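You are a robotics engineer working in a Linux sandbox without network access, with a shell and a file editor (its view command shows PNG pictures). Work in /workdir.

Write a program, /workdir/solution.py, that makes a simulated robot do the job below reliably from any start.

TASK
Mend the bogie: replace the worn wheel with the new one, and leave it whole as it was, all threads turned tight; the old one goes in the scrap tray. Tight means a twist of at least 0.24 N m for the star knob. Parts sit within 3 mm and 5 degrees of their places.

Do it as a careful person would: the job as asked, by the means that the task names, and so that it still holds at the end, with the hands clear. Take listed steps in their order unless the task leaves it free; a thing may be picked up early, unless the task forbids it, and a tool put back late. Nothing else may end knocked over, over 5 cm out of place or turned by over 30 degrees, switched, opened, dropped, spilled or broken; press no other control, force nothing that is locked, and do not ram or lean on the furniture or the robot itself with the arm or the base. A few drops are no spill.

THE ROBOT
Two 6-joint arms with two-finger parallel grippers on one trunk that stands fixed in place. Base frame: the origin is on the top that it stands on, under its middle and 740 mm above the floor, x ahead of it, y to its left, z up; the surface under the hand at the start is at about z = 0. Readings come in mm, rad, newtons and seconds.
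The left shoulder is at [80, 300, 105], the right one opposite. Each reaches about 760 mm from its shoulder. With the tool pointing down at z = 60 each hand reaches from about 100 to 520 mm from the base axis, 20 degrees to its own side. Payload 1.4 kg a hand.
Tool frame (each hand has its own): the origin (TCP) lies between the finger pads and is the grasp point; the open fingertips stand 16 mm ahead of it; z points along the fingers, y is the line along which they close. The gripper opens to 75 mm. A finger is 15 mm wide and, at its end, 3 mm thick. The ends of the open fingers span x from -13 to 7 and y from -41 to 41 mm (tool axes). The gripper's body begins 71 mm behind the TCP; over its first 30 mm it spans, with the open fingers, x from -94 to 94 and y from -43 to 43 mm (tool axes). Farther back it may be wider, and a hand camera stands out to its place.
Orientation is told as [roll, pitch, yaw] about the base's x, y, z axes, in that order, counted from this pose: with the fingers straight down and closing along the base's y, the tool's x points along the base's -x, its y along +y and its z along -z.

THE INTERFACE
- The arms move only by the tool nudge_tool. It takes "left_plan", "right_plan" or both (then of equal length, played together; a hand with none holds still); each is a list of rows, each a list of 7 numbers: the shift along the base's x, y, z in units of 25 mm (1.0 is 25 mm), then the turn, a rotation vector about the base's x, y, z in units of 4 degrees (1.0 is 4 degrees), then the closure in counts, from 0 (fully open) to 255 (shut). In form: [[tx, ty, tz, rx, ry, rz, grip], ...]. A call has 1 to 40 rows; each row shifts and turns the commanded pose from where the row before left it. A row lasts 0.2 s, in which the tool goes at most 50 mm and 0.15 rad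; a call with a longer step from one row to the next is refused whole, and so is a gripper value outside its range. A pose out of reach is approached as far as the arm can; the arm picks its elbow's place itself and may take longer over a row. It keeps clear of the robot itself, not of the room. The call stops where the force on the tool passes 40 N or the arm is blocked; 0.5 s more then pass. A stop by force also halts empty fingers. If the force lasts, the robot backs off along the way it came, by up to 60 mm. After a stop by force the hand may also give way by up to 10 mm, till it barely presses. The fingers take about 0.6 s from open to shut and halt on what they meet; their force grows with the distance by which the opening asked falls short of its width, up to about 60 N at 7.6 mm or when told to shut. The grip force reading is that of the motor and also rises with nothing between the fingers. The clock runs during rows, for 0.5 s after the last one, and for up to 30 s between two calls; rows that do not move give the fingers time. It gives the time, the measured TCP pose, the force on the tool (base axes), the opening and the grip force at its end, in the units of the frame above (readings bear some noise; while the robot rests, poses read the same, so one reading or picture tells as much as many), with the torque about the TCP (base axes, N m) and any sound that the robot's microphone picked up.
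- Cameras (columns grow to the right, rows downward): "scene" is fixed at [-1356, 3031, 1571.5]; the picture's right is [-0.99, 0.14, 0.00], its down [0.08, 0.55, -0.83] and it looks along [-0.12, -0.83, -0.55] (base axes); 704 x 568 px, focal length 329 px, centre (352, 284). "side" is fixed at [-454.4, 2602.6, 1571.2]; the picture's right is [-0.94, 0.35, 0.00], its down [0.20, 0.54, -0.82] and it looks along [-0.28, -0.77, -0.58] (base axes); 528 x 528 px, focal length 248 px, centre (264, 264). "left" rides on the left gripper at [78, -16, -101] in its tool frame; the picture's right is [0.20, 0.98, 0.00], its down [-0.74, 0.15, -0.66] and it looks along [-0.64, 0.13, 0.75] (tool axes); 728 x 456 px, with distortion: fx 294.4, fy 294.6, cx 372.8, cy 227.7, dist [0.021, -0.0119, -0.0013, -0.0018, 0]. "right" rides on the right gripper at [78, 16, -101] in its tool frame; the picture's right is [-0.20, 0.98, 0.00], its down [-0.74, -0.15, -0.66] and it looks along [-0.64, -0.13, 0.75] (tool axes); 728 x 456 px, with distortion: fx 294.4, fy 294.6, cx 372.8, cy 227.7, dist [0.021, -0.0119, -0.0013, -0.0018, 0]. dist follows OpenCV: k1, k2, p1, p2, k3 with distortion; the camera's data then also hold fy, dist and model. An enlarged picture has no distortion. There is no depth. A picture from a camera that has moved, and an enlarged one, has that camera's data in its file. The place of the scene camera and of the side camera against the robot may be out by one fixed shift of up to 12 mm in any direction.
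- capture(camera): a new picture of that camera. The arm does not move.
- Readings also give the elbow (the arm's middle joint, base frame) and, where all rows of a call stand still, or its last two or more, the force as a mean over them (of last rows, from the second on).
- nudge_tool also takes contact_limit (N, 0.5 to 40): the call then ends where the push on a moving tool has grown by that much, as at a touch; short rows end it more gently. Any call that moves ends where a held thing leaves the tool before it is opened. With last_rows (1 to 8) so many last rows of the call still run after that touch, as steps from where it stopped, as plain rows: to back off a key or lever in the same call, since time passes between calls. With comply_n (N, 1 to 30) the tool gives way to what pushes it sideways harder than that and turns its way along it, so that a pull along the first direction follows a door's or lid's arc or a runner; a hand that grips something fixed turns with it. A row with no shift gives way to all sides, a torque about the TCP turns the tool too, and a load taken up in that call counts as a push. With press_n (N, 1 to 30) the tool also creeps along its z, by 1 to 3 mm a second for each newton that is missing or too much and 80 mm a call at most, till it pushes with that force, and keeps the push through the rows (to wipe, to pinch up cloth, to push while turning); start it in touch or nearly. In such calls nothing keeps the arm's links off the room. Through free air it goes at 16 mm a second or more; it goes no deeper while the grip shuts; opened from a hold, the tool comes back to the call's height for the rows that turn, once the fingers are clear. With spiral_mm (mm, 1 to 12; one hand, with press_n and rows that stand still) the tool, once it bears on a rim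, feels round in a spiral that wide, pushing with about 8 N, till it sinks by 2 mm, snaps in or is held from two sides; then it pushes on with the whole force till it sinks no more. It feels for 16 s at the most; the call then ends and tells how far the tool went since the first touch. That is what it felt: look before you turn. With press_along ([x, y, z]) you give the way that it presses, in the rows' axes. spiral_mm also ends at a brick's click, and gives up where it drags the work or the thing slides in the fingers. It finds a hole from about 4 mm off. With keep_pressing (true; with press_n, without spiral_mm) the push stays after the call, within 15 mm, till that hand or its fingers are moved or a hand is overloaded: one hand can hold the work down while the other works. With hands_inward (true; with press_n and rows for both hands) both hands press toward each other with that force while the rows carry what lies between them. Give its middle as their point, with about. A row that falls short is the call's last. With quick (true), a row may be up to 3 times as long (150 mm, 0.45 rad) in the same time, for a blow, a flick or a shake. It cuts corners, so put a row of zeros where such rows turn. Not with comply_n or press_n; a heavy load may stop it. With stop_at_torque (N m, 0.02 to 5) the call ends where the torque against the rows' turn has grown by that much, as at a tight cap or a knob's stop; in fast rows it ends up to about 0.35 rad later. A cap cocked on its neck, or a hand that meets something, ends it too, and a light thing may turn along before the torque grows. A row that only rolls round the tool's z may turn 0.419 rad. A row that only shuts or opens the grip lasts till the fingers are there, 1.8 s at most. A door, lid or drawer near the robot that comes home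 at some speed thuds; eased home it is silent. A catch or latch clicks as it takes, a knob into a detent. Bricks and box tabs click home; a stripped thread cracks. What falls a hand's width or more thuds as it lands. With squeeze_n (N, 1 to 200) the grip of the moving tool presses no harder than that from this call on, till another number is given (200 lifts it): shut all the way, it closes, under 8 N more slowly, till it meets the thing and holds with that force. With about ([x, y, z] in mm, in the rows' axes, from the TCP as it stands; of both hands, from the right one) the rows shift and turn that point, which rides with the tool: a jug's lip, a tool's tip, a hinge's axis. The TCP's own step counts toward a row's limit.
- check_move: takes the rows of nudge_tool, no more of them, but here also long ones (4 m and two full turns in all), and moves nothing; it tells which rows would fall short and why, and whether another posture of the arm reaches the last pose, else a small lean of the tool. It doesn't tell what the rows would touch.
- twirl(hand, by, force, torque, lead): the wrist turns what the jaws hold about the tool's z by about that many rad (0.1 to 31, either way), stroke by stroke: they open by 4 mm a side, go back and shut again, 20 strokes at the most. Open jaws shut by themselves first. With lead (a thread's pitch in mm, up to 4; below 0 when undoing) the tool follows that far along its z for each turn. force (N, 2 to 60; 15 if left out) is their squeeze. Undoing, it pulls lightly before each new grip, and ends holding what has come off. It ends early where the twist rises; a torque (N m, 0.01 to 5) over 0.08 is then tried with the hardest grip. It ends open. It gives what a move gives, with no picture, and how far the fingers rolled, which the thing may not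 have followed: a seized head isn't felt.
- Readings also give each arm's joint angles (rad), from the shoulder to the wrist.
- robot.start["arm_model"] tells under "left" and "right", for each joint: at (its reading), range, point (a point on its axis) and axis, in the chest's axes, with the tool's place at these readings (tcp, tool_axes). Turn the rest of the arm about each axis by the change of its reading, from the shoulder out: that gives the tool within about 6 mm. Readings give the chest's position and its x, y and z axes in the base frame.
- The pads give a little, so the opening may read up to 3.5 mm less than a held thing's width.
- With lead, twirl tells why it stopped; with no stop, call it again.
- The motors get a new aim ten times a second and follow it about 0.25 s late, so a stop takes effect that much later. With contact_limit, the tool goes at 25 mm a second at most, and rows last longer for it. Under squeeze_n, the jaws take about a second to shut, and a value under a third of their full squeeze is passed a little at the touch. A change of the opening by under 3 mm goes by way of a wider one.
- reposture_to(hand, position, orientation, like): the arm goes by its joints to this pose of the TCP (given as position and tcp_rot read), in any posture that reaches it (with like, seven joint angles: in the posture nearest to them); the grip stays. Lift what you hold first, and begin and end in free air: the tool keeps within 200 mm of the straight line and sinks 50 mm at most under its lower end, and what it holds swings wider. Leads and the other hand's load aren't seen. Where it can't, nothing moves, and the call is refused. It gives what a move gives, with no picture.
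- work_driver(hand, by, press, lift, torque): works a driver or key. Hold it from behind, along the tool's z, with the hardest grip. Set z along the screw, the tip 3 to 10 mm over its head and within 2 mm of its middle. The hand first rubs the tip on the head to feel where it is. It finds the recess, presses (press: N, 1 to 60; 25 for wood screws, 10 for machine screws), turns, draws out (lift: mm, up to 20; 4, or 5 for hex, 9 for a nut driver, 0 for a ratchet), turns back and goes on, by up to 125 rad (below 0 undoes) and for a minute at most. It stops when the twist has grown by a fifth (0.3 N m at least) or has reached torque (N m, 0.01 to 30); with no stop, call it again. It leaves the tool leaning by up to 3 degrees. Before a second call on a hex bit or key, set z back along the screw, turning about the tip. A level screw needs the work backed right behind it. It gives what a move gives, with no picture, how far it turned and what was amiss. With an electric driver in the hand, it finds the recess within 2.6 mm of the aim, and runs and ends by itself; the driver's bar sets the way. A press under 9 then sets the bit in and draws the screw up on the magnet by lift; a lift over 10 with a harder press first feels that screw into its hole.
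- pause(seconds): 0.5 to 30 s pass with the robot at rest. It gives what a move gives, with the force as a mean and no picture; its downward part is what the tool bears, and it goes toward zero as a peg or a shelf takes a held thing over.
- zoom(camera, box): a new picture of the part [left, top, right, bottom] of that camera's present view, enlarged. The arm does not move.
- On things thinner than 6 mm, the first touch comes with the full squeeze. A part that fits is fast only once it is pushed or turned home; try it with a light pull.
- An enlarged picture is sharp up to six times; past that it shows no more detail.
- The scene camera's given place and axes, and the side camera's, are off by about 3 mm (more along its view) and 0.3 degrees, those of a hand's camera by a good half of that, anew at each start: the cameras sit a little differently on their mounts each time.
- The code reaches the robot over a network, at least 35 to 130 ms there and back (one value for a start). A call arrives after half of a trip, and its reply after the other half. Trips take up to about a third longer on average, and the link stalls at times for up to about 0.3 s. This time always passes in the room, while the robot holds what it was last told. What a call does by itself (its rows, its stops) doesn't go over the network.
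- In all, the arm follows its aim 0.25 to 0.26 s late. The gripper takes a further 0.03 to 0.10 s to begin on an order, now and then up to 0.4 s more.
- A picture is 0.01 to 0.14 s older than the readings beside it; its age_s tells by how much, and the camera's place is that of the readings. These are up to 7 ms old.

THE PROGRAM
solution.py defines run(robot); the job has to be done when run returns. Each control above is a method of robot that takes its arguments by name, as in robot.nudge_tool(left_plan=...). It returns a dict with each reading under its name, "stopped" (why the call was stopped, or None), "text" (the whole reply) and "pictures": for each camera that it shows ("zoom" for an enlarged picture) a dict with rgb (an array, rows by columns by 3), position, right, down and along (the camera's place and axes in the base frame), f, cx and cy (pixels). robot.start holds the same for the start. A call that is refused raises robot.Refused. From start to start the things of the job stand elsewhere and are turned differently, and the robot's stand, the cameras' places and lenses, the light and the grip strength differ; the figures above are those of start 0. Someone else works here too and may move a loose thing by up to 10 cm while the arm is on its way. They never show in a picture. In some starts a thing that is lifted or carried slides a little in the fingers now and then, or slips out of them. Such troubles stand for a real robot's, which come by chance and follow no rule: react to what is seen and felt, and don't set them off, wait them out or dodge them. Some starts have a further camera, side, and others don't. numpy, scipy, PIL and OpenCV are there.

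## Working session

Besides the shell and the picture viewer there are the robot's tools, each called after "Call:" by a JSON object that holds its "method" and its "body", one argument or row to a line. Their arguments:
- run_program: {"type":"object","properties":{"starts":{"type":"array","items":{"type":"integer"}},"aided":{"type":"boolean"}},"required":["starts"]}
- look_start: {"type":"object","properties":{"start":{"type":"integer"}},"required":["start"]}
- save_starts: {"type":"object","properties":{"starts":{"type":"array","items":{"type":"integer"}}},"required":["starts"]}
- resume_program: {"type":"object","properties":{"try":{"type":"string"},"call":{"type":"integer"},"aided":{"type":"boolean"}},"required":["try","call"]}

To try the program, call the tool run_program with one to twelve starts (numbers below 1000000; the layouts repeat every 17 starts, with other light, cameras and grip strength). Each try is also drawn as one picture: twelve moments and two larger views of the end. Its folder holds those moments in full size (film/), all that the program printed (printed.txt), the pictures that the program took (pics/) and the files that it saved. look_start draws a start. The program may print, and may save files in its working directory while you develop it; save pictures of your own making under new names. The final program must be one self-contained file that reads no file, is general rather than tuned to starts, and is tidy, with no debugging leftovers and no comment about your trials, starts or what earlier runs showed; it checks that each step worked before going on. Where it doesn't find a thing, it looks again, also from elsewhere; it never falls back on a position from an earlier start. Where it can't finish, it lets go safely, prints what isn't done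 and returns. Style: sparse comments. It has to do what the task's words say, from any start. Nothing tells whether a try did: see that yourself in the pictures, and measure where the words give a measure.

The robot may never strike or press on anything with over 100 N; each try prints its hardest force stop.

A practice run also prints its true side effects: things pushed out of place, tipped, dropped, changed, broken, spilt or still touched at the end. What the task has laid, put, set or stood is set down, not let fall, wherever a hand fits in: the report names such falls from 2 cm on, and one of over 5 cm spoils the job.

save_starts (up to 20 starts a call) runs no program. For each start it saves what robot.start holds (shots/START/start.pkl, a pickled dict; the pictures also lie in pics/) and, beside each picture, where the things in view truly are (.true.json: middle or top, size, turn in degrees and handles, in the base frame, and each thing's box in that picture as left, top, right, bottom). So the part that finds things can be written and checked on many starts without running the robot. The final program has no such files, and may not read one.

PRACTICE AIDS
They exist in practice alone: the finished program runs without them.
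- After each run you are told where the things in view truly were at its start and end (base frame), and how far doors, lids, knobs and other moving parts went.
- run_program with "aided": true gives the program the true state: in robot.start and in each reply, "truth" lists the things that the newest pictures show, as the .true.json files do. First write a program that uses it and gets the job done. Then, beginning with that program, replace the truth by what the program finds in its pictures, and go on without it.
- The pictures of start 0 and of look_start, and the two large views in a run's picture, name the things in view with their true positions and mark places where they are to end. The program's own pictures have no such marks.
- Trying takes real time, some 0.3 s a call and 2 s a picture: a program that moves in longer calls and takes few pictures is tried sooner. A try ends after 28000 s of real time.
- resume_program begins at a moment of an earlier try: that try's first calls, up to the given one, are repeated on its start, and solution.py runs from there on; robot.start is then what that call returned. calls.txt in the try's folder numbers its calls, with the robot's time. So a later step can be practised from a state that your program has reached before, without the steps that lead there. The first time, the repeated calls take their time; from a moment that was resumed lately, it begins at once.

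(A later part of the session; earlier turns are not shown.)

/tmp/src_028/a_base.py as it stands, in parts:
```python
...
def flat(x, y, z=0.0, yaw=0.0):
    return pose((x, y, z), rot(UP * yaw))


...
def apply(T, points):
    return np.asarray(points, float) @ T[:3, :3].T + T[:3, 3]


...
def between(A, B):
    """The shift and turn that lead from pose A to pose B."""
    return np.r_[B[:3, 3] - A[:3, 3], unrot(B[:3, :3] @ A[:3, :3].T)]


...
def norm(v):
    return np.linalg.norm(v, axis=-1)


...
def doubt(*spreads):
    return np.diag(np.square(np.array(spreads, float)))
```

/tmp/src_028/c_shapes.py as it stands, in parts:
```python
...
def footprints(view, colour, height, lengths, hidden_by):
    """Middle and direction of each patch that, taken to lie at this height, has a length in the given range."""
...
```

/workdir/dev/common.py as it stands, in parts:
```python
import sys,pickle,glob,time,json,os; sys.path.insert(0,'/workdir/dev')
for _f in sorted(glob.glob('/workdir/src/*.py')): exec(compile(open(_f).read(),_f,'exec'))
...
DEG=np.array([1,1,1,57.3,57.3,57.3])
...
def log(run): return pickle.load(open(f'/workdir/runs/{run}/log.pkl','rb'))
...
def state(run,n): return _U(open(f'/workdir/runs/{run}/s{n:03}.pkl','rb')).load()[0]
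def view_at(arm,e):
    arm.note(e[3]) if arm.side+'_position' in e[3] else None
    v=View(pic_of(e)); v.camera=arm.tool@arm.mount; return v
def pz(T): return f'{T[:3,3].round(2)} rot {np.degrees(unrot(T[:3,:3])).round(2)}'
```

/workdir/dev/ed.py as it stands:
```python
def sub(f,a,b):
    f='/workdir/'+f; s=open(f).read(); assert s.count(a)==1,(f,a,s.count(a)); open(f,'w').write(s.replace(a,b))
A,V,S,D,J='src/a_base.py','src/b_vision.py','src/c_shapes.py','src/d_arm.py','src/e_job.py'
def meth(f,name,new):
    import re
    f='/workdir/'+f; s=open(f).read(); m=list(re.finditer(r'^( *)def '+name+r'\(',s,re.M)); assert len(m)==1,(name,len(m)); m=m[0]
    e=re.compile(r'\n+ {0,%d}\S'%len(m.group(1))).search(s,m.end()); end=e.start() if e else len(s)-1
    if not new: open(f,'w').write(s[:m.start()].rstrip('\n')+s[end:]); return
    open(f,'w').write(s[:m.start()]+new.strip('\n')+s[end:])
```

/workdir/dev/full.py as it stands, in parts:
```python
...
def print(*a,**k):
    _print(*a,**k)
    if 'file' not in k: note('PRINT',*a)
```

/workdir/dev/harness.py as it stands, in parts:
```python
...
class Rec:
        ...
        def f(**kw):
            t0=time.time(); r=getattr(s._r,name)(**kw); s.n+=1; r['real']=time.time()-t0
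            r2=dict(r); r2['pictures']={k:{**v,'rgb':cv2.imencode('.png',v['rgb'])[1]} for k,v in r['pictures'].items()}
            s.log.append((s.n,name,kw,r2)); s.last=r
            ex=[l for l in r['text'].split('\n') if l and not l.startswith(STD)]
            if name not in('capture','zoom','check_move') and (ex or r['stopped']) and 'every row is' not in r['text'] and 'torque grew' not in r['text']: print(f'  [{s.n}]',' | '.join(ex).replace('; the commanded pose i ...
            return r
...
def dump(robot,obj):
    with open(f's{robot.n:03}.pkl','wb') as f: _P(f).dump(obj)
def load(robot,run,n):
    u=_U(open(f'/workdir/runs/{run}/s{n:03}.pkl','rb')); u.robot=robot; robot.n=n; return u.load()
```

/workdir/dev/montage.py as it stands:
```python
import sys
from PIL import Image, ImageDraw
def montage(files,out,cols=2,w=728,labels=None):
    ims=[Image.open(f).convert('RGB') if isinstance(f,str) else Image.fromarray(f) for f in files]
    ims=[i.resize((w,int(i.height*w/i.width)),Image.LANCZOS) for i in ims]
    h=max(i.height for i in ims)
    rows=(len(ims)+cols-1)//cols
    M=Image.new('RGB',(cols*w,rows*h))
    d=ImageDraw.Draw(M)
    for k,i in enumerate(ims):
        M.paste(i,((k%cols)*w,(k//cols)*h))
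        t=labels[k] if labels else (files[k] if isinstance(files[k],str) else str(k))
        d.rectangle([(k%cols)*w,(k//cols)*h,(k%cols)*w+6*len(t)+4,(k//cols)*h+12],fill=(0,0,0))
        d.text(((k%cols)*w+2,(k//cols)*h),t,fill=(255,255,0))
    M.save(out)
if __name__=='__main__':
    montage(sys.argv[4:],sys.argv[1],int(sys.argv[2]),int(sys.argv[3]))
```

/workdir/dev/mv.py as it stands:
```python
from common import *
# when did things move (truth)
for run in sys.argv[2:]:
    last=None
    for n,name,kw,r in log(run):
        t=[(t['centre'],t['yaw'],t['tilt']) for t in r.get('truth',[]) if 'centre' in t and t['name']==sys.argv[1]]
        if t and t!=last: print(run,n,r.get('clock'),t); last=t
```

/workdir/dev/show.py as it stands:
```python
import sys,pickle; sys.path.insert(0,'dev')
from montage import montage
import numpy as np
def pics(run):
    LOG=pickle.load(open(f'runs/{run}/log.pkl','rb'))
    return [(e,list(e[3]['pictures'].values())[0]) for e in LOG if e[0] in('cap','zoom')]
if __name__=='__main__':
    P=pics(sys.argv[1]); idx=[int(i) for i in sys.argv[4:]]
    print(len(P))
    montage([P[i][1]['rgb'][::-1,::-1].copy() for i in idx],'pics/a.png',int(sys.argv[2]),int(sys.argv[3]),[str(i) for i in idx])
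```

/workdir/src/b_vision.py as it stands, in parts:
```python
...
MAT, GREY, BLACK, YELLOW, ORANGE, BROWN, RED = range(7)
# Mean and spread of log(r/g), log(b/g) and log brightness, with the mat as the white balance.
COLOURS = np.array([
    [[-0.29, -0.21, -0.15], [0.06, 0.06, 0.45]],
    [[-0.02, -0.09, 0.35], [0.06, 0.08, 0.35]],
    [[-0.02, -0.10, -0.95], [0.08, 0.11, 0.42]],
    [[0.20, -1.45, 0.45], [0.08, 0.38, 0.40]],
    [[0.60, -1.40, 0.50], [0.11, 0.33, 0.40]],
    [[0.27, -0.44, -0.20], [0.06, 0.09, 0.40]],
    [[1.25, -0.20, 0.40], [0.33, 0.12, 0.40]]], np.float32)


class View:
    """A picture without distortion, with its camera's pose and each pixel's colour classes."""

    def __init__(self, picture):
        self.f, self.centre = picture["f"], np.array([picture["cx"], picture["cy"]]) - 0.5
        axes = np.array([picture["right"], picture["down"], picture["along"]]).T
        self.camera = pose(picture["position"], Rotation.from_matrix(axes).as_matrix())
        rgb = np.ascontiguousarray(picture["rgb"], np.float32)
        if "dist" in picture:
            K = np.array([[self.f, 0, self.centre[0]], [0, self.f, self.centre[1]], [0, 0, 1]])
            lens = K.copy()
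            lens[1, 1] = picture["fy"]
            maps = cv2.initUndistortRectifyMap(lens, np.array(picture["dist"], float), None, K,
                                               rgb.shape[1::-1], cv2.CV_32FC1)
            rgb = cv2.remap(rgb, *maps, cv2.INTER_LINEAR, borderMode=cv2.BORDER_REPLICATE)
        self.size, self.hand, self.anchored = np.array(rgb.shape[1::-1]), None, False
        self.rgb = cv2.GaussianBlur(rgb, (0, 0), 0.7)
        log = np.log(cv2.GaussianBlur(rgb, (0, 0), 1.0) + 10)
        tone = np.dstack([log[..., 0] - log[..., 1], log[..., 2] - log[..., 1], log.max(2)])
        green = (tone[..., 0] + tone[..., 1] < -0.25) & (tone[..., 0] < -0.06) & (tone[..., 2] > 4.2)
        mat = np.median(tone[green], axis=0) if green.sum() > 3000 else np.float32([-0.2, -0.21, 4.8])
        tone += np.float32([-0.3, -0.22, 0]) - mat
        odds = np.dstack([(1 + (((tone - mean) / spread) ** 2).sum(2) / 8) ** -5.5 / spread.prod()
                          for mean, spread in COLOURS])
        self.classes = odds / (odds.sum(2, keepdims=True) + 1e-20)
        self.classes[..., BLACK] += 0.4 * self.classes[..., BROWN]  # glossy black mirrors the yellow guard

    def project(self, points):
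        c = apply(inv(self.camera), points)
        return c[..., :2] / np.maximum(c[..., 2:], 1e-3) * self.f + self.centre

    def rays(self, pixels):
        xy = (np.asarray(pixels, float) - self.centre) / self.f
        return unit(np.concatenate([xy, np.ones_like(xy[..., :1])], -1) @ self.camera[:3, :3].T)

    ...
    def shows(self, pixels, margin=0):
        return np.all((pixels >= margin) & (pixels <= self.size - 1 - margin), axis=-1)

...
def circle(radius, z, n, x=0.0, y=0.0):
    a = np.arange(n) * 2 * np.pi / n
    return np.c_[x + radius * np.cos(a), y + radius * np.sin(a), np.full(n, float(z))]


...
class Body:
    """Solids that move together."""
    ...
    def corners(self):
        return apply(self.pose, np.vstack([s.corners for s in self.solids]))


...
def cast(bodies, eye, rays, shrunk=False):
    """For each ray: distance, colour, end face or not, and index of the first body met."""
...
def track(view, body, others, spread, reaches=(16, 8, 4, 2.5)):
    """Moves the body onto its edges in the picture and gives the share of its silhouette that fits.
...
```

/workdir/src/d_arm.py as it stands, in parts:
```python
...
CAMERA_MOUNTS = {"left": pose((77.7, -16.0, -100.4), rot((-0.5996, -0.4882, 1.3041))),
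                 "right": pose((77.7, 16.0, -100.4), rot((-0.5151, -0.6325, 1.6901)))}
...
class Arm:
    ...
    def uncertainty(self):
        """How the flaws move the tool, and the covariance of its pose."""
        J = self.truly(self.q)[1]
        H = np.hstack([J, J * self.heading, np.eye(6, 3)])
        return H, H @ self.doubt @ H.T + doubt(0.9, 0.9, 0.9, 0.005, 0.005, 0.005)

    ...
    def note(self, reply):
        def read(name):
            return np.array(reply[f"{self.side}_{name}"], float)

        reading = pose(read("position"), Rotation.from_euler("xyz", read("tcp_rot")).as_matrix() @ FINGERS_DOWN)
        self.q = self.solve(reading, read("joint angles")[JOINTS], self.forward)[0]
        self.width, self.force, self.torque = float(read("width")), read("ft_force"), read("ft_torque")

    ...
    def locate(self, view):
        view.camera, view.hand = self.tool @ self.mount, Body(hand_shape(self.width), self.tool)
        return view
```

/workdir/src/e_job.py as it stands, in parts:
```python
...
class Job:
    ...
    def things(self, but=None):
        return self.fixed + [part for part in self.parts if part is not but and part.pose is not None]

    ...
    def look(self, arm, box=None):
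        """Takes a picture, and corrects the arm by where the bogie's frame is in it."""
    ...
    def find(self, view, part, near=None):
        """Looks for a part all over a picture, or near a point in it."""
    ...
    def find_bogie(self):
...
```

View /workdir/pics/a.png

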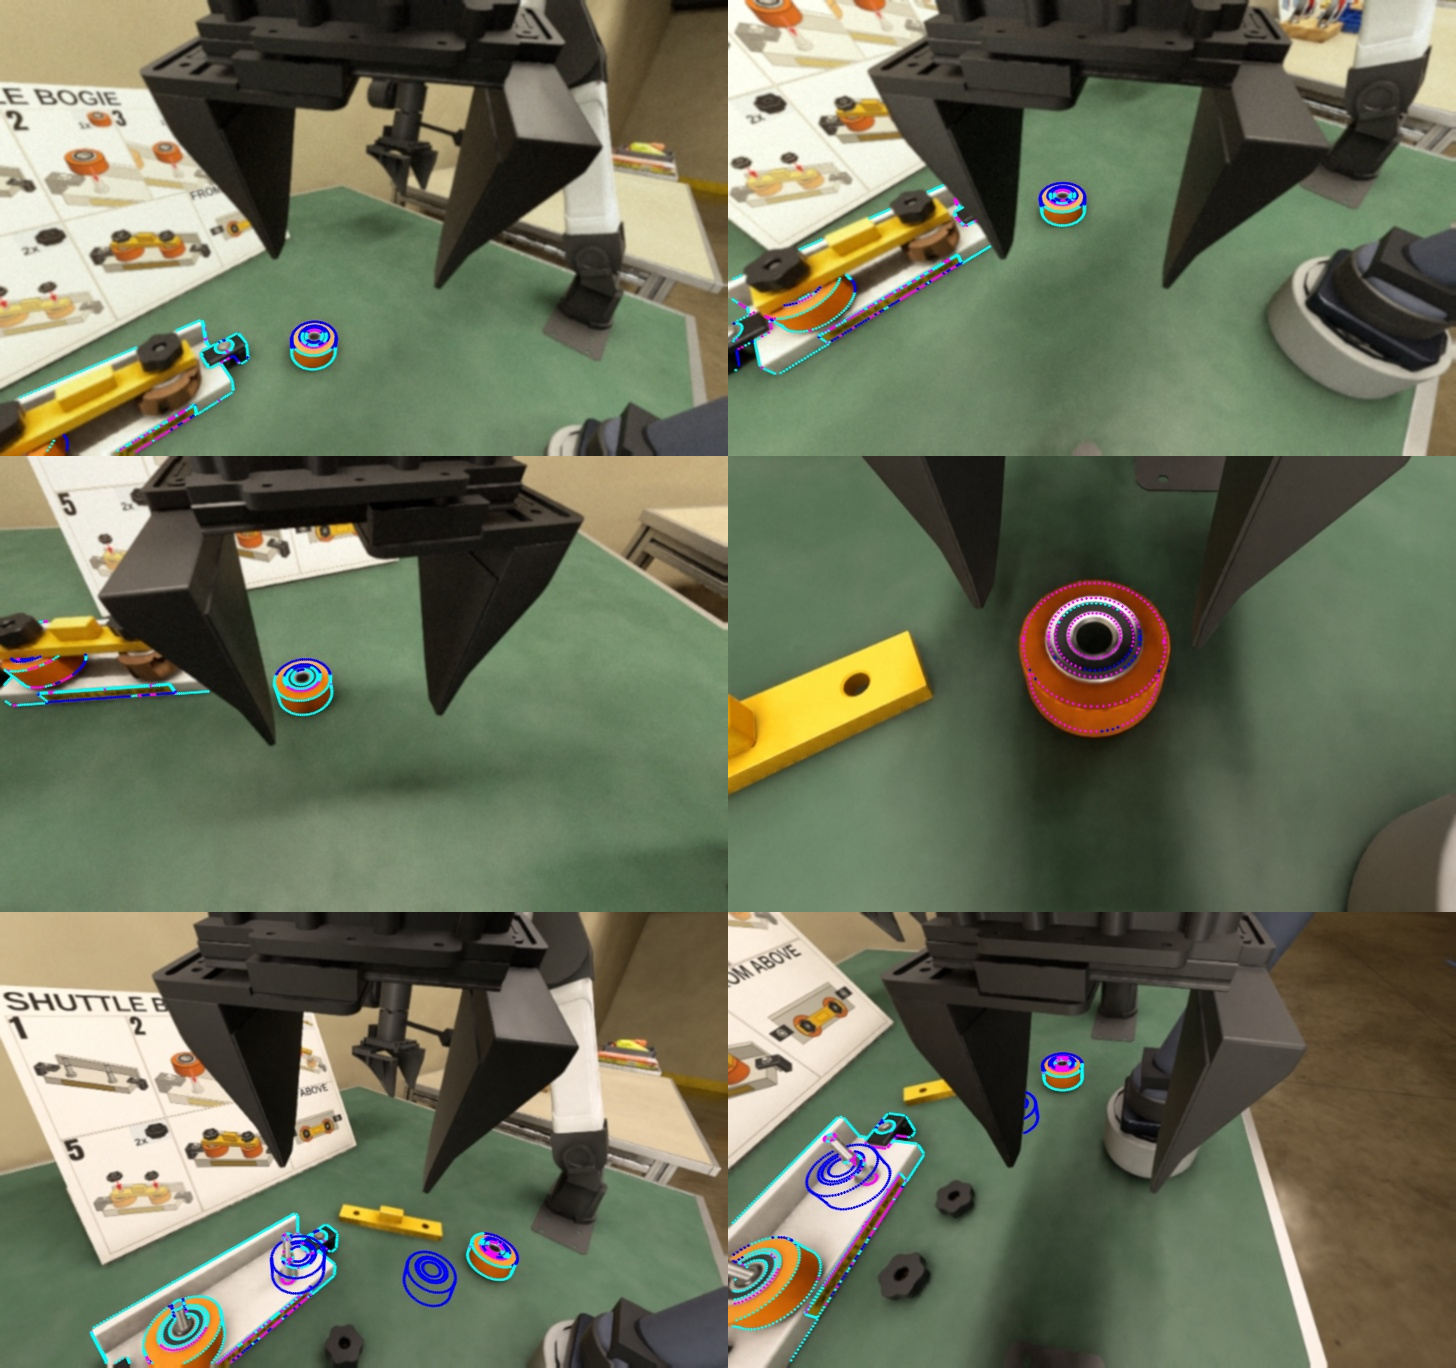

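```bash
cd /workdir && export OMP_NUM_THREADS=1; sed -n '/STEP fit the guard/,/STEP fit the left/p' runs/029_start14/trace.txt | cut -c1-150 | head; cat > dev/t25.py <<'E'
from common import *
job=state('029_start10',118); arm=job.arm; L={e[0]:e for e in log('029_start10')}
arm.note(L[188][3]); v=arm.locate(view_at(arm,L[189])); b=Body(job.new.solids,flat(128,-100,1)); print(track(v,b,[v.hand],doubt(8,8,8,.03,.03,.3)),pz(b.pose),np.sqrt(np.diag(arm.uncertainty()[1])))
def tones(v):
    log_=np.log(cv2.GaussianBlur(v.rgb,(0,0),0.7)+10); tone=np.dstack([log_[...,0]-log_[...,1],log_[...,2]-log_[...,1],log_.max(2)])
    green=(tone[...,0]+tone[...,1]<-0.25)&(tone[...,0]<-0.06)&(tone[...,2]>4.2)
    return tone+np.float32([-0.3,-0.22,0])-np.median(tone[green],axis=0)
for run,cp,ns,xy in (('029_start14',49,(14,18,20,26,28,30,199),(270,64)),('029_start10',118,(128,130,138,140,186),(126,-98))):
    job=state(run,cp); arm=job.arm; L={e[0]:e for e in log(run)}
    for n in ns:
        arm.note(L[n-1][3]); v=arm.locate(view_at(arm,L[n])); arm.picture=lambda box=None: arm.locate(v); job.look(arm)
        b=Body(job.new.solids,flat(*xy)); sh=track(v,b,[v.hand],doubt(12,12,4,.01,.01,.3)); t=tones(v)
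        uv=v.project(apply(b.pose,circle(22,23.7,24))).round().astype(int); uv=uv[v.shows(uv)]; x=t[uv[:,1],uv[:,0]]
        print(run,n,round(sh,2),np.median(x,0),x.std(0),np.median(v.rgb[uv[:,1],uv[:,0]],0),v.classes[uv[:,1],uv[:,0]].mean(0))
        if cp==49:
            uv=v.project(apply(job.worn.pose,circle(22,23.7,24))); ok=v.shows(uv); ok[ok]=cast([job.worn]+job.things(job.worn)+[v.hand],v.camera[:3,3],v.rays(uv[ok]))[3]==0; uv=uv[ok].round().astype(int)
            if len(uv): print('     worn',np.median(t[uv[:,1],uv[:,0]],0))
            uv=v.project(apply(job.guard.pose,circle(5,26,24))); ok=v.shows(uv); uv=uv[ok].round().astype(int)
            if len(uv): print('     guard',np.median(t[uv[:,1],uv[:,0]],0),v.classes[uv[:,1],uv[:,0]].mean(0))
E
python3 dev/t25.py
```

```text
236 STEP fit the guard
239 look l True 0.7 [-0.4 -0.5 -0.1  0.   0.2 -0.2]
239   confirm guard True (0.72, 0.88, 1) [307.9 422.   -0.2] yaw -1.6 tilt 0.6 [([302.0, 419.0, 13.0], 0.0, 0)]
244 look l True 0.52 [-0.   0.2 -0.3  0.   0.   0. ]
244   confirm guard True (0.75, 0.99, 1) [304.4 420.9  14.7] yaw -1.7 tilt 1.5 [([299.0, 418.0, 28.0], 0.0, 1)]
248 look l True 0.73 [ 0.8  0.3  0.1 -0.1 -0.1  0.4]
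248   confirm guard True (0.92, 0.99, 1) [312.8 252.5  80.2] yaw 89.0 tilt 1.0 [([311.0, 251.0, 93.0], 90.0, 0)]
254 look l True 0.78 [-0.3 -0.3  0.2  0.1  0.  -0.2]
254   confirm guard True (0.83, 0.89, 1) [310.1 251.4  80.2] yaw 88.4 tilt 0.5 [([309.0, 250.0, 94.0], 89.0, 1)]
257 look l True 0.78 [ 0.1  0.1 -0.2 -0.   0.   0.1]
0.9789473684210527 [124.36 -98.31   6.51] rot [-0.49  0.45 -0.5 ] [1.52 1.12 1.2  0.01 0.01 0.01]
029_start14 14 0.43 [ 0.14 -0.68  0.56] [0.01 0.02 0.  ] [253.87 194.76  89.04] [0.   0.   0.07 0.82 0.01 0.17 0.  ]
     worn [ 0.2  -0.37  0.19]
     guard [ 0.09 -1.47  0.52] [0.   0.   0.   0.99 0.   0.01 0.  ]
029_start14 18 0.41 [ 0.16 -0.59  0.55] [0.03 0.07 0.02] [239.75 181.45  92.52] [0.   0.01 0.22 0.44 0.   0.54 0.01]
     worn [ 0.21 -0.39  0.18]
     guard [-0.08 -0.47  0.58] [0.09 0.52 0.15 0.15 0.   0.04 0.06]
029_start14 20 0.47 [ 0.15 -0.6   0.55] [0.02 0.06 0.02] [251.93 193.09  97.82] [0.   0.01 0.23 0.42 0.   0.55 0.01]
029_start14 26 0.45 [ 0.23 -0.8   0.55] [0.03 0.1  0.02] [235.34 165.37  64.98] [0.   0.   0.05 0.85 0.02 0.13 0.  ]
     worn [ 0.24 -0.42 -0.14]
     guard [ 0.01 -0.99  0.53] [0.01 0.14 0.03 0.79 0.   0.02 0.01]
029_start14 28 0.44 [ 0.14 -0.59  0.56] [0.02 0.07 0.03] [242.47 186.66  94.91] [0.   0.02 0.21 0.46 0.   0.5  0.01]
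     worn [ 0.2  -0.39  0.19]
     guard [-0.08 -0.5   0.59] [0.11 0.34 0.21 0.22 0.   0.06 0.08]
029_start14 30 0.47 [ 0.15 -0.61  0.53] [0.03 0.08 0.03] [242.16 185.27  92.37] [0.   0.02 0.2  0.48 0.   0.48 0.01]
029_start14 199 0.99 [ 0.47 -1.8   0.52] [0.09 0.24 0.05] [249.22 132.68  12.52] [0.   0.   0.   0.26 0.74 0.   0.  ]
029_start10 128 0.66 [ 0.32 -1.1   0.75] [0.05 0.23 0.03] [253.85 160.78  45.71] [0.   0.   0.04 0.67 0.22 0.11 0.  ]
029_start10 130 0.57 [ 0.27 -1.05  0.71] [0.06 0.29 0.04] [253.29 166.94  50.6 ] [0.   0.   0.08 0.7  0.11 0.19 0.  ]
029_start10 138 0.6 [ 0.22 -0.68  0.64] [0.16 0.4  0.93] [229.49 157.41  47.86] [0.   0.   0.44 0.48 0.04 0.06 0.  ]
029_start10 140 0.57 [ 0.3  -1.07  0.73] [0.07 0.27 0.05] [247.   157.16  46.61] [0.   0.   0.07 0.68 0.14 0.17 0.  ]
029_start10 186 0.84 [ 0.37 -1.24  0.75] [0.05 0.26 0.04] [251.93 150.94  34.86] [0.   0.   0.04 0.49 0.41 0.09 0.  ]
```

```bash
cd /workdir && export OMP_NUM_THREADS=1; cat > dev/t26.py <<'E'
# collect labelled tones from the survey pictures
from common import *
def tones(v):
    log_=np.log(cv2.GaussianBlur(v.rgb,(0,0),0.7)+10); tone=np.dstack([log_[...,0]-log_[...,1],log_[...,2]-log_[...,1],log_.max(2)])
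    green=(tone[...,0]+tone[...,1]<-0.25)&(tone[...,0]<-0.06)&(tone[...,2]>4.2)
    return tone+np.float32([-0.3,-0.22,0])-np.median(tone[green],axis=0)
def surveys(run,upto=1):
    cps=sorted(int(f[-7:-4]) for f in glob.glob(f'/workdir/runs/{run}/s*.pkl')); job=state(run,cps[0]); arm=job.arm
    for p in job.parts: p.fallen=False
    for e in log(run):
        if e[0]>cps[0]+2: break
        if e[1]=='nudge_tool': arm.note(e[3])
        elif e[1] in('capture','zoom') and e[2]['camera']=='left' and e[0]>3:
            v=view_at(arm,e); arm.picture=lambda box=None: arm.locate(v); job.look(arm); yield job,e[0],v
if __name__=='__main__':
  out=[]
  for run in sys.argv[2:]:
    for job,n,v in surveys(run):
        if not v.anchored: continue
        t=tones(v)
        for p in (job.new,job.tray): track(v,p,[v.hand]+job.things(p),doubt(6,6,3,.01,.01,.03))
        for b in (job.new,job.worn,job.guard,job.fixed[1],job.tray,*job.knobs,job.fixed[0]):
            c=v.project(b.corners()); lo,hi=np.clip(c.min(0),3,v.size-4),np.clip(c.max(0),3,v.size-4)
            if (hi-lo).min()<8: continue
            uv=np.random.uniform(lo,hi,(150,2)); bodies=[b]+[x for x in job.things() if x is not b]+[v.hand,job.trunk]; ok=np.ones(150,bool)
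            for d in ((3,0),(-3,0),(0,3),(0,-3)):
                r=cast(bodies,v.camera[:3,3],v.rays(uv+d)); ok&=(r[3]==0)&(r[1]==b.solids[0].colour)
            uv=uv[ok].round().astype(int); out.append((run,n,b.solids[0].colour,t[uv[:,1],uv[:,0]],v.rgb[uv[:,1],uv[:,0]]))
  pickle.dump(out,open(sys.argv[1],'wb'))
E
(python3 dev/t26.py /tmp/c1.pkl 029_start{19,1,6,7,10,11,12,14} & python3 dev/t26.py /tmp/c2.pkl 028_start{2,4,5} 027_start0 026_start{9,13}; wait); python3 - <<'E'
import pickle,numpy as np,cv2
D=pickle.load(open('/tmp/c1.pkl','rb'))+pickle.load(open('/tmp/c2.pkl','rb'))
col=[(60,130,80),(150,150,150),(0,0,0),(200,200,0),(255,120,0),(120,70,20),(220,0,80)]
im=np.full((700,1500,3),255,'u1')
P=[(d[2],x) for d in D for x in d[3]]; np.random.shuffle(P)
for c,x in P:
    cv2.circle(im,(int((x[0]+.3)*420),int(-(x[1]-.4)*230)),1,col[c],-1)
    cv2.circle(im,(int(1150+x[2]*200),int(-(x[1]-.4)*230)),1,col[c],-1)
for a in np.arange(-.2,1.7,.2): cv2.putText(im,f'{a:.1f}',(int((a+.3)*420)-10,695),0,.4,(0,0,255))
for a in np.arange(-2.4,.4,.2): cv2.putText(im,f'{a:.1f}',(0,int(-(a-.4)*230)+4),0,.4,(0,0,255))
for a in np.arange(-1.5,1.6,.5): cv2.putText(im,f'{a:.1f}',(int(1150+a*200)-10,680),0,.4,(0,0,255))
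cv2.imwrite('/workdir/pics/a.png',im[...,::-1])
E
```

```text
(no output)
```

View /workdir/pics/a.png

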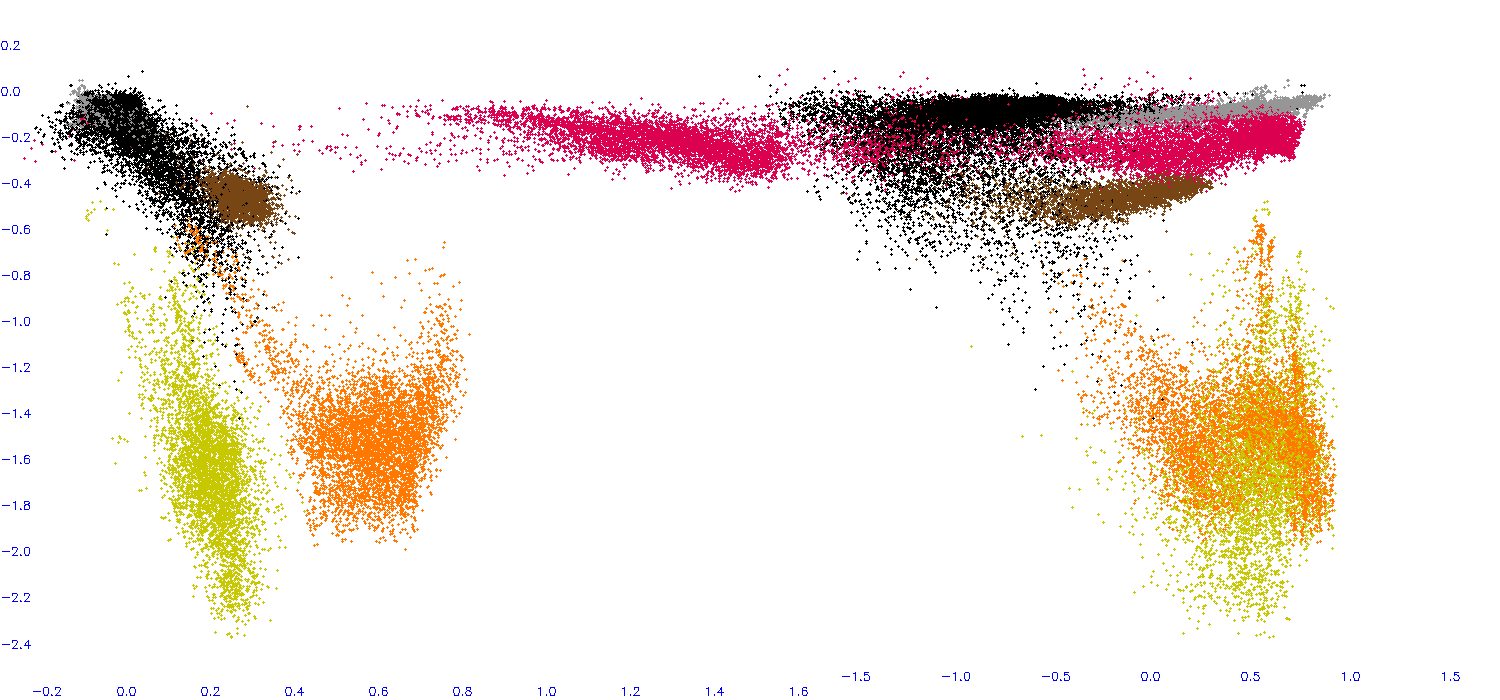

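```bash
cd /workdir && export OMP_NUM_THREADS=1; rm -rf /tmp/src_029; cp -r src /tmp/src_029; cat > /tmp/e.py <<'E'
import sys,re; sys.path.insert(0,'/workdir/dev')
from ed import *
s=open('/workdir/'+V).read()
a=s.index("# Mean and spread"); b=s.index("class View")
s=s[:a]+'''# Mean and spread of log(r/g), log(b/g) and log brightness, with the mat as the white balance.
# A colour's further rows are for glare, or for what it mirrors.
COLOURS = [(MAT, (-0.29, -0.21, -0.15), (0.06, 0.06, 0.45)),
           (GREY, (-0.02, -0.09, 0.35), (0.06, 0.08, 0.35)),
           (BLACK, (-0.02, -0.10, -0.95), (0.08, 0.11, 0.42)),
           (BLACK, (0.12, -0.45, -0.90), (0.09, 0.20, 0.36)),
           (YELLOW, (0.20, -1.60, 0.45), (0.07, 0.32, 0.38)),
           (YELLOW, (0.06, -1.00, 0.60), (0.07, 0.25, 0.22)),
           (ORANGE, (0.60, -1.42, 0.50), (0.11, 0.30, 0.40)),
           (ORANGE, (0.34, -1.05, 0.65), (0.07, 0.18, 0.22)),
           (ORANGE, (0.19, -0.66, 0.64), (0.06, 0.14, 0.20)),
           (BROWN, (0.27, -0.44, -0.20), (0.06, 0.09, 0.40)),
           (RED, (1.25, -0.20, 0.40), (0.33, 0.12, 0.40))]


'''+s[b:]
a=s.index("        odds = np.dstack"); b=s.index("    def project")
s=s[:a]+'''        odds = np.zeros((*rgb.shape[:2], RED + 1), np.float32)
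        for colour, mean, spread in COLOURS:
            off = (tone - np.float32(mean)) / np.float32(spread)
            odds[..., colour] += (1 + np.einsum("ijk,ijk->ij", off, off) / 8) ** -5.5 / np.prod(spread)
        self.classes = odds / (odds.sum(2, keepdims=True) + 1e-20)

'''+s[b:]
open('/workdir/'+V,'w').write(s)
E
python3 /tmp/e.py; cat > dev/t27.py <<'E'
import os,common
from common import *
if os.environ.get('SRC'):
    for _f in sorted(glob.glob(os.environ['SRC']+'/*.py')): exec(compile(open(_f).read(),_f,'exec'),common.__dict__)
from t26 import surveys
_b=common.best_fit; S={}
def bf(*a): S['r']=r=_b(*a); return r
common.best_fit=bf; out=[]
for run in sys.argv[1:]:
    for job,n,v in surveys(run):
        for p in (job.new,job.tray):
            T=p.pose; p.pose=None; job.find(v,p); b,sc=S['r']; p.pose=T; out.append((run,n,p.name,sc*(1 if b and norm(b.xy-p.xy)<25 else -1)))
        b,sc=common.find_bogie(v); out.append((run,n,'bogie',sc*(1 if b and norm(between(b.pose,job.fixed[0].pose)*DEG)<25 else -1)))
pickle.dump(out,open('/tmp/t27_'+('old' if os.environ.get('SRC') else 'new')+'.pkl','wb'))
E
R=$(echo 029_start{19,1,6,7,10,11,12,14}); (SRC=/tmp/src_029 python3 dev/t27.py $R & python3 dev/t27.py $R; wait); python3 - <<'E'
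import pickle,itertools
A,B=[pickle.load(open(f'/tmp/t27_{k}.pkl','rb')) for k in ('old','new')]
for name in ('new wheel','scrap tray','bogie'):
    for run,g in itertools.groupby([(a,b) for a,b in zip(A,B) if a[2]==name],lambda x:x[0][0]):
        print(name,run,' '.join(f'{a[3]*100:.0f}>{b[3]*100:.0f}' for a,b in g if max(abs(a[3]),abs(b[3]))>.12))
E
```

```text
new wheel 029_start19 80>84
new wheel 029_start1 48>50 80>82 71>77 71>77 82>85 37>38 72>76 78>81
new wheel 029_start6 -15>-21 -15>-19 62>76
new wheel 029_start7 76>84 -13>-14 73>84
new wheel 029_start10 24>78 -14>-23 24>79 -0>-16 62>80 22>80 -22>-26
new wheel 029_start11 80>84 80>83
new wheel 029_start12 31>78 -13>-23 -13>-22 30>78 50>71
new wheel 029_start14 5>82 19>78 -0>54 17>72 22>76 21>77 19>71 22>74 -0>-22
scrap tray 029_start19 60>59 74>73 74>74 72>72 86>85
scrap tray 029_start1 75>75
scrap tray 029_start6 94>95 -16>-16 91>92
scrap tray 029_start7 94>94 -17>-17 94>94
scrap tray 029_start10 -19>-19 89>89 -22>-22 66>66
scrap tray 029_start11 72>72 76>76
scrap tray 029_start12 90>91 -19>-15 90>90
scrap tray 029_start14 40>40 84>83 68>68 58>58 53>53
bogie 029_start19 76>76 71>68 73>-12 78>77 79>78 72>68 76>76 80>78 67>67
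bogie 029_start1 58>57 78>76 80>79 73>71 73>71 78>76 52>51 72>71
bogie 029_start6 73>69 75>70 80>76 74>72 79>77 77>74 77>73 77>74 59>60
bogie 029_start7 82>81 77>76 85>84 73>73 73>73 79>77 80>78 77>77
bogie 029_start10 67>67 78>76 79>78 74>74 75>75 78>76 66>65 69>69 76>74
bogie 029_start11 78>76 76>75 70>71 70>72 70>72 79>77 78>76 76>75
bogie 029_start12 78>77 76>71 79>77 80>80 79>79 75>73 77>76 75>74 66>65
bogie 029_start14 76>76 68>68 62>60 64>63 64>62 69>69 75>73 39>38 56>54 66>64 64>65 61>59 65>64 72>67
```

```bash
cd /workdir && export OMP_NUM_THREADS=1; cat dev/t8.py; (python3 dev/t8.py 0 8 > /tmp/a.txt & python3 dev/t8.py 8 16 > /tmp/b.txt; wait); cat /tmp/a.txt /tmp/b.txt | cut -c1-200 | head -70; python3 - <<'E'
import sys; sys.path.insert(0,'dev')
from common import *
from t26 import surveys
for job,n,v in list(surveys('029_start19'))[2:3]:
    print(n,list(footprints(v,YELLOW,62,(20,400),[v.hand])))
    col=np.array([(60,130,80),(150,150,150),(0,0,0),(230,230,0),(255,120,0),(120,70,20),(220,0,80)],'u1')
    montage([v.rgb.astype('u1')[::-1,::-1].copy(),col[v.classes.argmax(2)][::-1,::-1].copy()],'pics/a.png',2,728,['a','b'])
E
```

```text
from common import *
C={k:[] for k in range(7)}; KEEP=[]
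for s in range(int(sys.argv[1]),int(sys.argv[2])):
    P=pics(f'00{8+s//8}_start{s}'); o=[]
    for i,(e,p) in enumerate(P):
        v=View(p); hand=Body(hand_shape(75),toolp(e[2],'left'))
        v.hand=hand; b,sc=find_bogie(v); side=b and worn_side([v],b.pose)
        tr=[t for q in P for t in q[0][3]['truth'] if t['name']=='wheel guard'][0]
        B=flat(*tr['centre'][:2],0,np.radians(tr['yaw']))
        if b is None: o.append('-'); continue
        d=between(hand.pose,B@inv(b.pose)@hand.pose)
        o.append(f'{sc:.2f}/{side}/{norm(d[:3]):.0f}/{norm(d[3:])*57.3:.1f}')
        if sc>.5 and norm(d[:3])<20: KEEP.append((s,i,B@inv(b.pose)@v.camera,B))
    print(s,'  '.join(o),flush=True)
pickle.dump(KEEP,open(f'dev/keep{sys.argv[1]}.pkl','wb'))
0 -  0.48/1/5/3.9  0.53/1/11/3.5  -  0.09/-1/481/173.5  0.78/1/11/3.6  0.79/1/4/3.8  -
1 -  0.72/1/4/2.9  0.24/1/6/3.2  -  -  0.79/1/7/3.4  0.73/1/4/3.2  0.48/1/2/3.2
2 -  0.70/1/4/1.4  0.72/1/2/1.4  -  0.63/1/4/1.1  -  -  -
3 -  0.72/1/3/4.6  0.74/1/7/4.5  -  0.30/1/14/3.8  0.01/1/75/13.9  0.58/1/2/4.9  -
4 -  0.80/1/5/1.0  0.75/1/5/0.8  0.02/-1/469/150.8  0.04/1/201/44.9  0.75/1/5/0.8  0.72/1/3/1.1  0.03/1/347/95.4
5 -  0.73/1/1/3.0  0.79/1/6/3.5  0.21/1/10/4.2  0.70/1/9/4.2  0.76/1/5/3.7  0.74/1/2/3.3  0.04/1/385/137.7
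6 -  0.73/1/3/2.9  0.72/1/7/2.9  0.21/1/7/3.3  0.52/1/10/2.2  -  0.60/1/2/2.8  -
7 -  0.80/1/2/3.3  0.77/1/2/3.3  0.02/-1/474/142.8  0.51/1/6/3.0  0.04/-1/636/132.5  0.70/1/3/3.2  -
8 -  0.83/1/10/2.9  0.77/1/15/3.2  -  -  0.54/1/14/3.1  -  -
9 -  0.57/1/4/2.2  0.49/1/8/1.7  -  0.22/1/12/2.9  0.71/1/8/2.1  0.78/1/4/2.2  -
10 -  0.79/1/6/2.0  0.84/1/5/2.2  0.14/1/5/2.3  0.62/1/4/1.9  0.75/1/5/2.0  0.73/1/6/2.0  -
11 0.03/1/376/139.3  0.75/1/8/5.2  0.58/1/10/5.0  -  -  0.75/1/10/4.8  0.71/1/7/4.9  0.55/1/7/4.8
12 -  0.78/1/10/3.8  0.74/1/14/3.7  -  0.01/-1/487/136.2  0.71/1/13/3.8  0.70/1/6/3.7  0.11/1/470/131.4
13 -  -  0.32/1/13/4.4  -  0.43/1/22/3.8  0.77/1/14/4.5  0.74/1/4/4.5  -
14 -  0.72/1/11/4.6  0.31/1/20/4.3  -  -  0.69/1/18/4.5  0.67/1/6/4.5  0.48/1/11/4.3
15 -  0.80/1/10/4.4  0.58/1/20/4.3  -  -  0.74/1/20/4.3  0.76/1/6/4.6  0.07/1/459/128.8
9 [(array([476.19, -80.49]), np.float64(2.9922930465608064)), (array([411.04,  92.3 ]), np.float64(3.03245524685391)), (array([336.61,  88.35]), np.float64(1.7104458697454403)), (array([563.33, -33.39]), np.float64(3.0582588809717968)), (array([447.15, -44.34]), np.float64(3.02495232311483))]
```

View /workdir/pics/a.png

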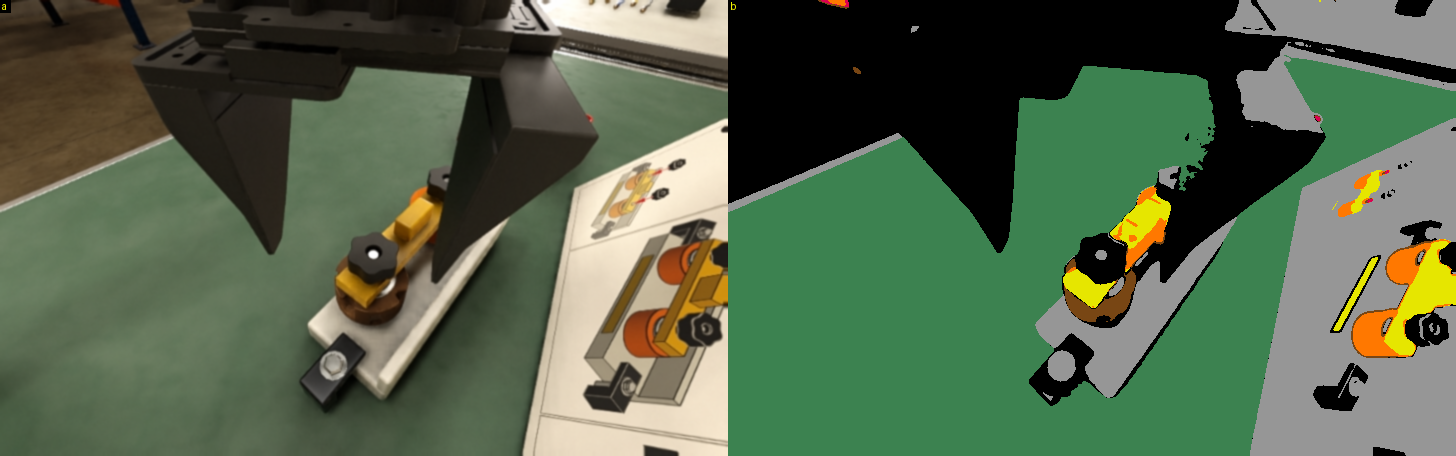

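```bash
cd /workdir && export OMP_NUM_THREADS=1; grep -h flaws runs/029_*/trace.txt; sed -n '1,/STEP fit the new/p' runs/029_start10/trace.txt | grep -v "turn\|settle\|find" | cut -c1-150; python3 - <<'E'
import sys; sys.path.insert(0,'dev')
from common import *
for run in sorted(glob.glob('runs/029*')):
    run=run[5:]; n=sorted(int(f[-7:-4]) for f in glob.glob(f'/workdir/runs/{run}/s*.pkl'))[-1]; j=state(run,n)
    print(run,[(between(CAMERA_MOUNTS[a.side],a.mount)*DEG).round(1) for a in j.arms],(j.arm.flaws*np.r_[[1000]*12,1,1,1]).round())
E
python3 dev/mv.py wheel 029_start10 | grep -n "156.0, -10\|116.0, -94" | awk -F' ' '{print $2,$3, ($0 ~ /116.0/)?"moved":"orig"}' | head -20 | tr '\n' ';'
```

```text
11 flaws [-18.03  -1.07  -2.14  16.46  27.68 -33.71  -2.25  -0.14  -0.55  -1.02  -2.07  -1.05   4.22 -11.33  -0.32]
11 flaws [-27.1    0.44  -0.45   6.07  -9.25 -25.7   -1.09   0.31  -0.28  -1.06  -0.03  -0.68   1.98  -4.32  -0.38]
11 flaws [41.7  -0.33 -3.7   2.25 -9.84 45.25 -0.76 -0.55 -0.42 -0.93 -0.63 -2.02  3.55  9.07  0.11]
11 flaws [ 29.7   -3.27  -4.89 -46.16  -1.33  27.05  -1.76   0.69   0.83  -0.3   -1.55  -0.95 -10.79   9.06   0.73]
11 flaws [ 16.27  -4.28  -8.96 -60.37 -13.7   20.48  -1.58   0.89  -0.11  -1.14  -1.1   -0.87 -13.51   8.82   0.39]
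11 flaws [-12.47   9.31  -4.1    2.99  12.52 -12.69  -1.81  -0.33   0.9   -0.8   -0.9    0.33  -0.75  -6.61   2.4 ]
11 flaws [19.2   4.86  2.94 14.33 31.84  3.76 -2.14 -0.22  0.11 -0.42 -0.32 -0.75  2.17 -2.07  1.48]
11 flaws [28.93  6.27  2.09  2.7  38.64 10.56 -1.79 -0.02  0.46 -0.59 -0.39 -1.43 -1.53 -1.1   2.39]
7 look l True 0.91 [ 4.2  1.9 -1.3 -0.5  0.6  0.3]
9 look l True 0.93 [ 0.2 -0.8 -0.1 -0.1 -0.2 -0.2]
11 look l True 0.92 [-0.4 -0.5  0.2  0.2 -0.1 -0. ]
11 flaws [-27.1    0.44  -0.45   6.07  -9.25 -25.7   -1.09   0.31  -0.28  -1.06  -0.03  -0.68   1.98  -4.32  -0.38]
12 look l True 0.94 [ 0.   0.6 -0.4 -0.1 -0.  -0. ]
14 look l True 0.92 [ 0.  -0.8  0.3  0.1  0.  -0.2]
16 look l True 0.95 [-1.2  0.3  0.3 -0.1  0.1 -0.2]
18 look l True 0.96 [-0.2 -0.3 -0.1  0.3  0.  -0. ]
20 look l True 0.82 [ 0.7  1.7 -0.3 -0.  -0.1  0.2]
22 look l False 0.0 [-0.1 -0.2 -0.  -0.1  0.1 -0.1]
22 STEP take off the right knob
24 look l True 0.87 [ 1.4  0.5  0.6 -0.1 -0.4  0. ]
24   confirm right knob True (0.76, 0.89, 3) [266.1 102.5  61.6] yaw -88.0 tilt 0.4 [([259.0, 102.0, 70.0], -90.0, 0)]
51 look l True 0.7 [-1.6 -1.1 -0.6  0.1  0.2 -0.2]
51   confirm right knob True (0.88, 0.97, 1) [262.  105.   87.6] yaw 51.7 tilt 0.4 [([254.0, 104.0, 97.0], 50.0, 1)]
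54 look l True 1.0 [ 0.2  0.7  0.4 -0.1  0.1  0.2]
54   confirm right knob True (0.88, 0.98, 1) [179.7 103.9  17.2] yaw -98.0 tilt 0.7 [([175.0, 107.0, 24.0], -100.0, 1)]
57 look l True 0.95 [-0.2  1.  -0.5  0.1  0.1 -0.1]
57   confirm right knob True (0.77, 0.87, 3) [180.8 104.4   1.3] yaw -96.3 tilt 0.3 [([175.0, 106.0, 9.0], -99.0, 0)]
57 STEP take off the left knob
59 look l True 0.72 [-0.5 -0.6  0.3 -0.2 -0.2 -0. ]
59   confirm left knob True (0.79, 0.93, 3) [263.1 199.1  61.7] yaw -88.1 tilt 0.2 [([259.0, 198.0, 70.0], -90.0, 0)]
82 look l True 0.85 [-0.7 -1.1  0.6 -0.1  0.  -0.1]
82   confirm left knob True (0.85, 0.96, 1) [260.1 201.9  87.2] yaw -43.1 tilt 0.8 [([256.0, 201.0, 96.0], -44.0, 1)]
85 look l True 0.98 [ 1.1  1.6 -0.9  0.2 -0.1  0.4]
85   confirm left knob True (0.81, 0.91, 1) [188.9 174.8  12.4] yaw 107.7 tilt 0.9 [([185.0, 176.0, 21.0], 106.0, 1)]
88 look l True 0.74 [-0.3 -0.4 -0.1  0.1 -0.  -0.2]
88   confirm left knob True (0.74, 0.9, 3) [189.1 173.7   0.8] yaw 107.6 tilt 0.3 [([185.0, 175.0, 9.0], 105.0, 0)]
88 STEP take off the guard
91 look l True 0.8 [-0.1  0.3  0.8 -0.1 -0.  -0. ]
91   confirm guard True (0.97, 0.99, 1) [264.7 150.8  51.8] yaw -88.2 tilt 0.1 [([259.0, 150.0, 65.0], -90.0, 0)]
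96 look l True 0.79 [ 0.2 -0.8 -0.8 -0.1  0.   0. ]
96   confirm guard True (0.89, 0.93, 1) [262.9 153.2  86.1] yaw -87.6 tilt 0.6 [([257.0, 153.0, 99.0], -90.0, 1)]
99 look l False 0.17 [-0.1  0.4  0.4  0.1  0.1 -0. ]
99   confirm guard True (0.95, 0.98, 1) [249.3 -58.7  11.1] yaw -147.5 tilt 1.7 [([243.0, -58.0, 20.0], -149.0, 2)]
102 look l False 0.28 [0. 0. 0. 0. 0. 0.]
102   confirm guard True (0.94, 0.98, 1) [251.8 -59.    4.8] yaw -147.1 tilt 0.7 [([243.0, -58.0, 13.0], -149.0, 0)]
102 STEP put the worn wheel in the scrap tray
105 look l True 0.85 [ 0.6 -0.  -0.6  0.  -0.1  0. ]
105   confirm worn wheel True (0.76, 0.88, 1) [266.  102.7  24.8] yaw -85.1 tilt 0.3 [([259.0, 102.0, 38.0], -90.0, 0)]
110 look l True 0.82 [ 0.4  0.3 -0.4  0.  -0.1  0. ]
110   confirm worn wheel True (0.74, 0.83, 1) [265.7 103.3  86.9] yaw -86.6 tilt 1.3 [([259.0, 103.0, 100.0], -90.0, 1)]
113 look l False 0.0 [-0.6 -0.2  0.7 -0.   0.1 -0.1]
113   confirm scrap tray True (0.72, 0.81, 1) [256.4 432.    0.6] yaw -88.1 tilt 1.0 [([259.0, 430.0, 18.0], -90.0, 0)]
115 look l False 0.0 [0. 0. 0. 0. 0. 0.]
115   confirm worn wheel True (0.58, 0.77, 1) [256.2 436.9  16.6] yaw -26.7 tilt 0.5 [([257.0, 435.0, 30.0], -29.0, 2)]
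118 look l False 0.0 [0. 0. 0. 0. 0. 0.]
118   confirm worn wheel True (0.53, 0.7, 1) [253.4 436.7   3.7] yaw -26.9 tilt 1.0 [([256.0, 434.0, 17.0], -29.0, 0)]
118 STEP fit the new wheel
029_start1 [array([-1.8,  0.5,  0.1,  0. , -0. , -0. ]), array([0., 0., 0., 0., 0., 0.])] [-17.  -6.  -7.  27.  28. -32.  -2.  -1.  -1.  -2.  -1.  -1.   6. -11.  -3.]
029_start10 [array([ 3. , -1.1, -0.5,  0.1, -0. , -0.1]), array([0., 0., 0., 0., 0., 0.])] [-23.  -2.  -1.   9.  -9. -24.  -1.  -0.  -1.  -1.  -0.  -2.   3.  -4.  -1.]
029_start11 [array([ 3.1, -1.8, -3.1,  0. , -0. , -0. ]), array([0., 0., 0., 0., 0., 0.])] [ 83. -10.   2.   5.  -7.  87.  -2.  -1.  -0.  -1.  -1.  -1.   9.  19.  -1.]
029_start12 [array([ 3.3, -0.3, -2.2, -0. , -0. ,  0. ]), array([-0.1, -0.6,  0.7, -0. , -0. ,  0. ])] [ 46.  -3.   1. -51.   0.  44.  -2.  -0.  -0.  -1.  -1.  -1.  -8.  13.   2.]
029_start14 [array([ 1. , -0.1, -1.9,  0.1, -0. , -0.1]), array([-1.3,  0.5,  1.2, -0.1, -0. ,  0.1])] [ 25.  -1.  -3. -71. -11.  29.  -1.   0.  -0.  -1.  -1.  -2. -15.  11.   3.]
029_start19 [array([ 2.1, -1.9, -0.1,  0.1, -0. , -0. ])] [-2.  1. -3.  8.  9. -4. -2. -1. -0. -2. -1.  0.  2. -3. -1.]
029_start6 [array([-0.7,  1.2,  1.2, -0. , -0. ,  0. ]), array([-1.9, -2.1,  1.4,  0. , -0. , -0. ])] [48.  4. -1. 21. 31. 33. -2. -1. -0. -1. -1. -1.  8.  5. -0.]
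029_start7 [array([-0.9, -0.4,  0.7,  0. , -0. ,  0. ]), array([-0.6,  0. , -0.1, -0. , -0. ,  0. ])] [62.  6. -6. 12. 40. 45. -2. -1. -1. -1. -1. -1.  4.  7.  0.]
7 None orig;11 None orig;18 None orig;20 None orig;54 None orig;99 None orig;105 None orig;122 None moved;124 None moved;130 None moved;134 None moved;152 None moved;
```

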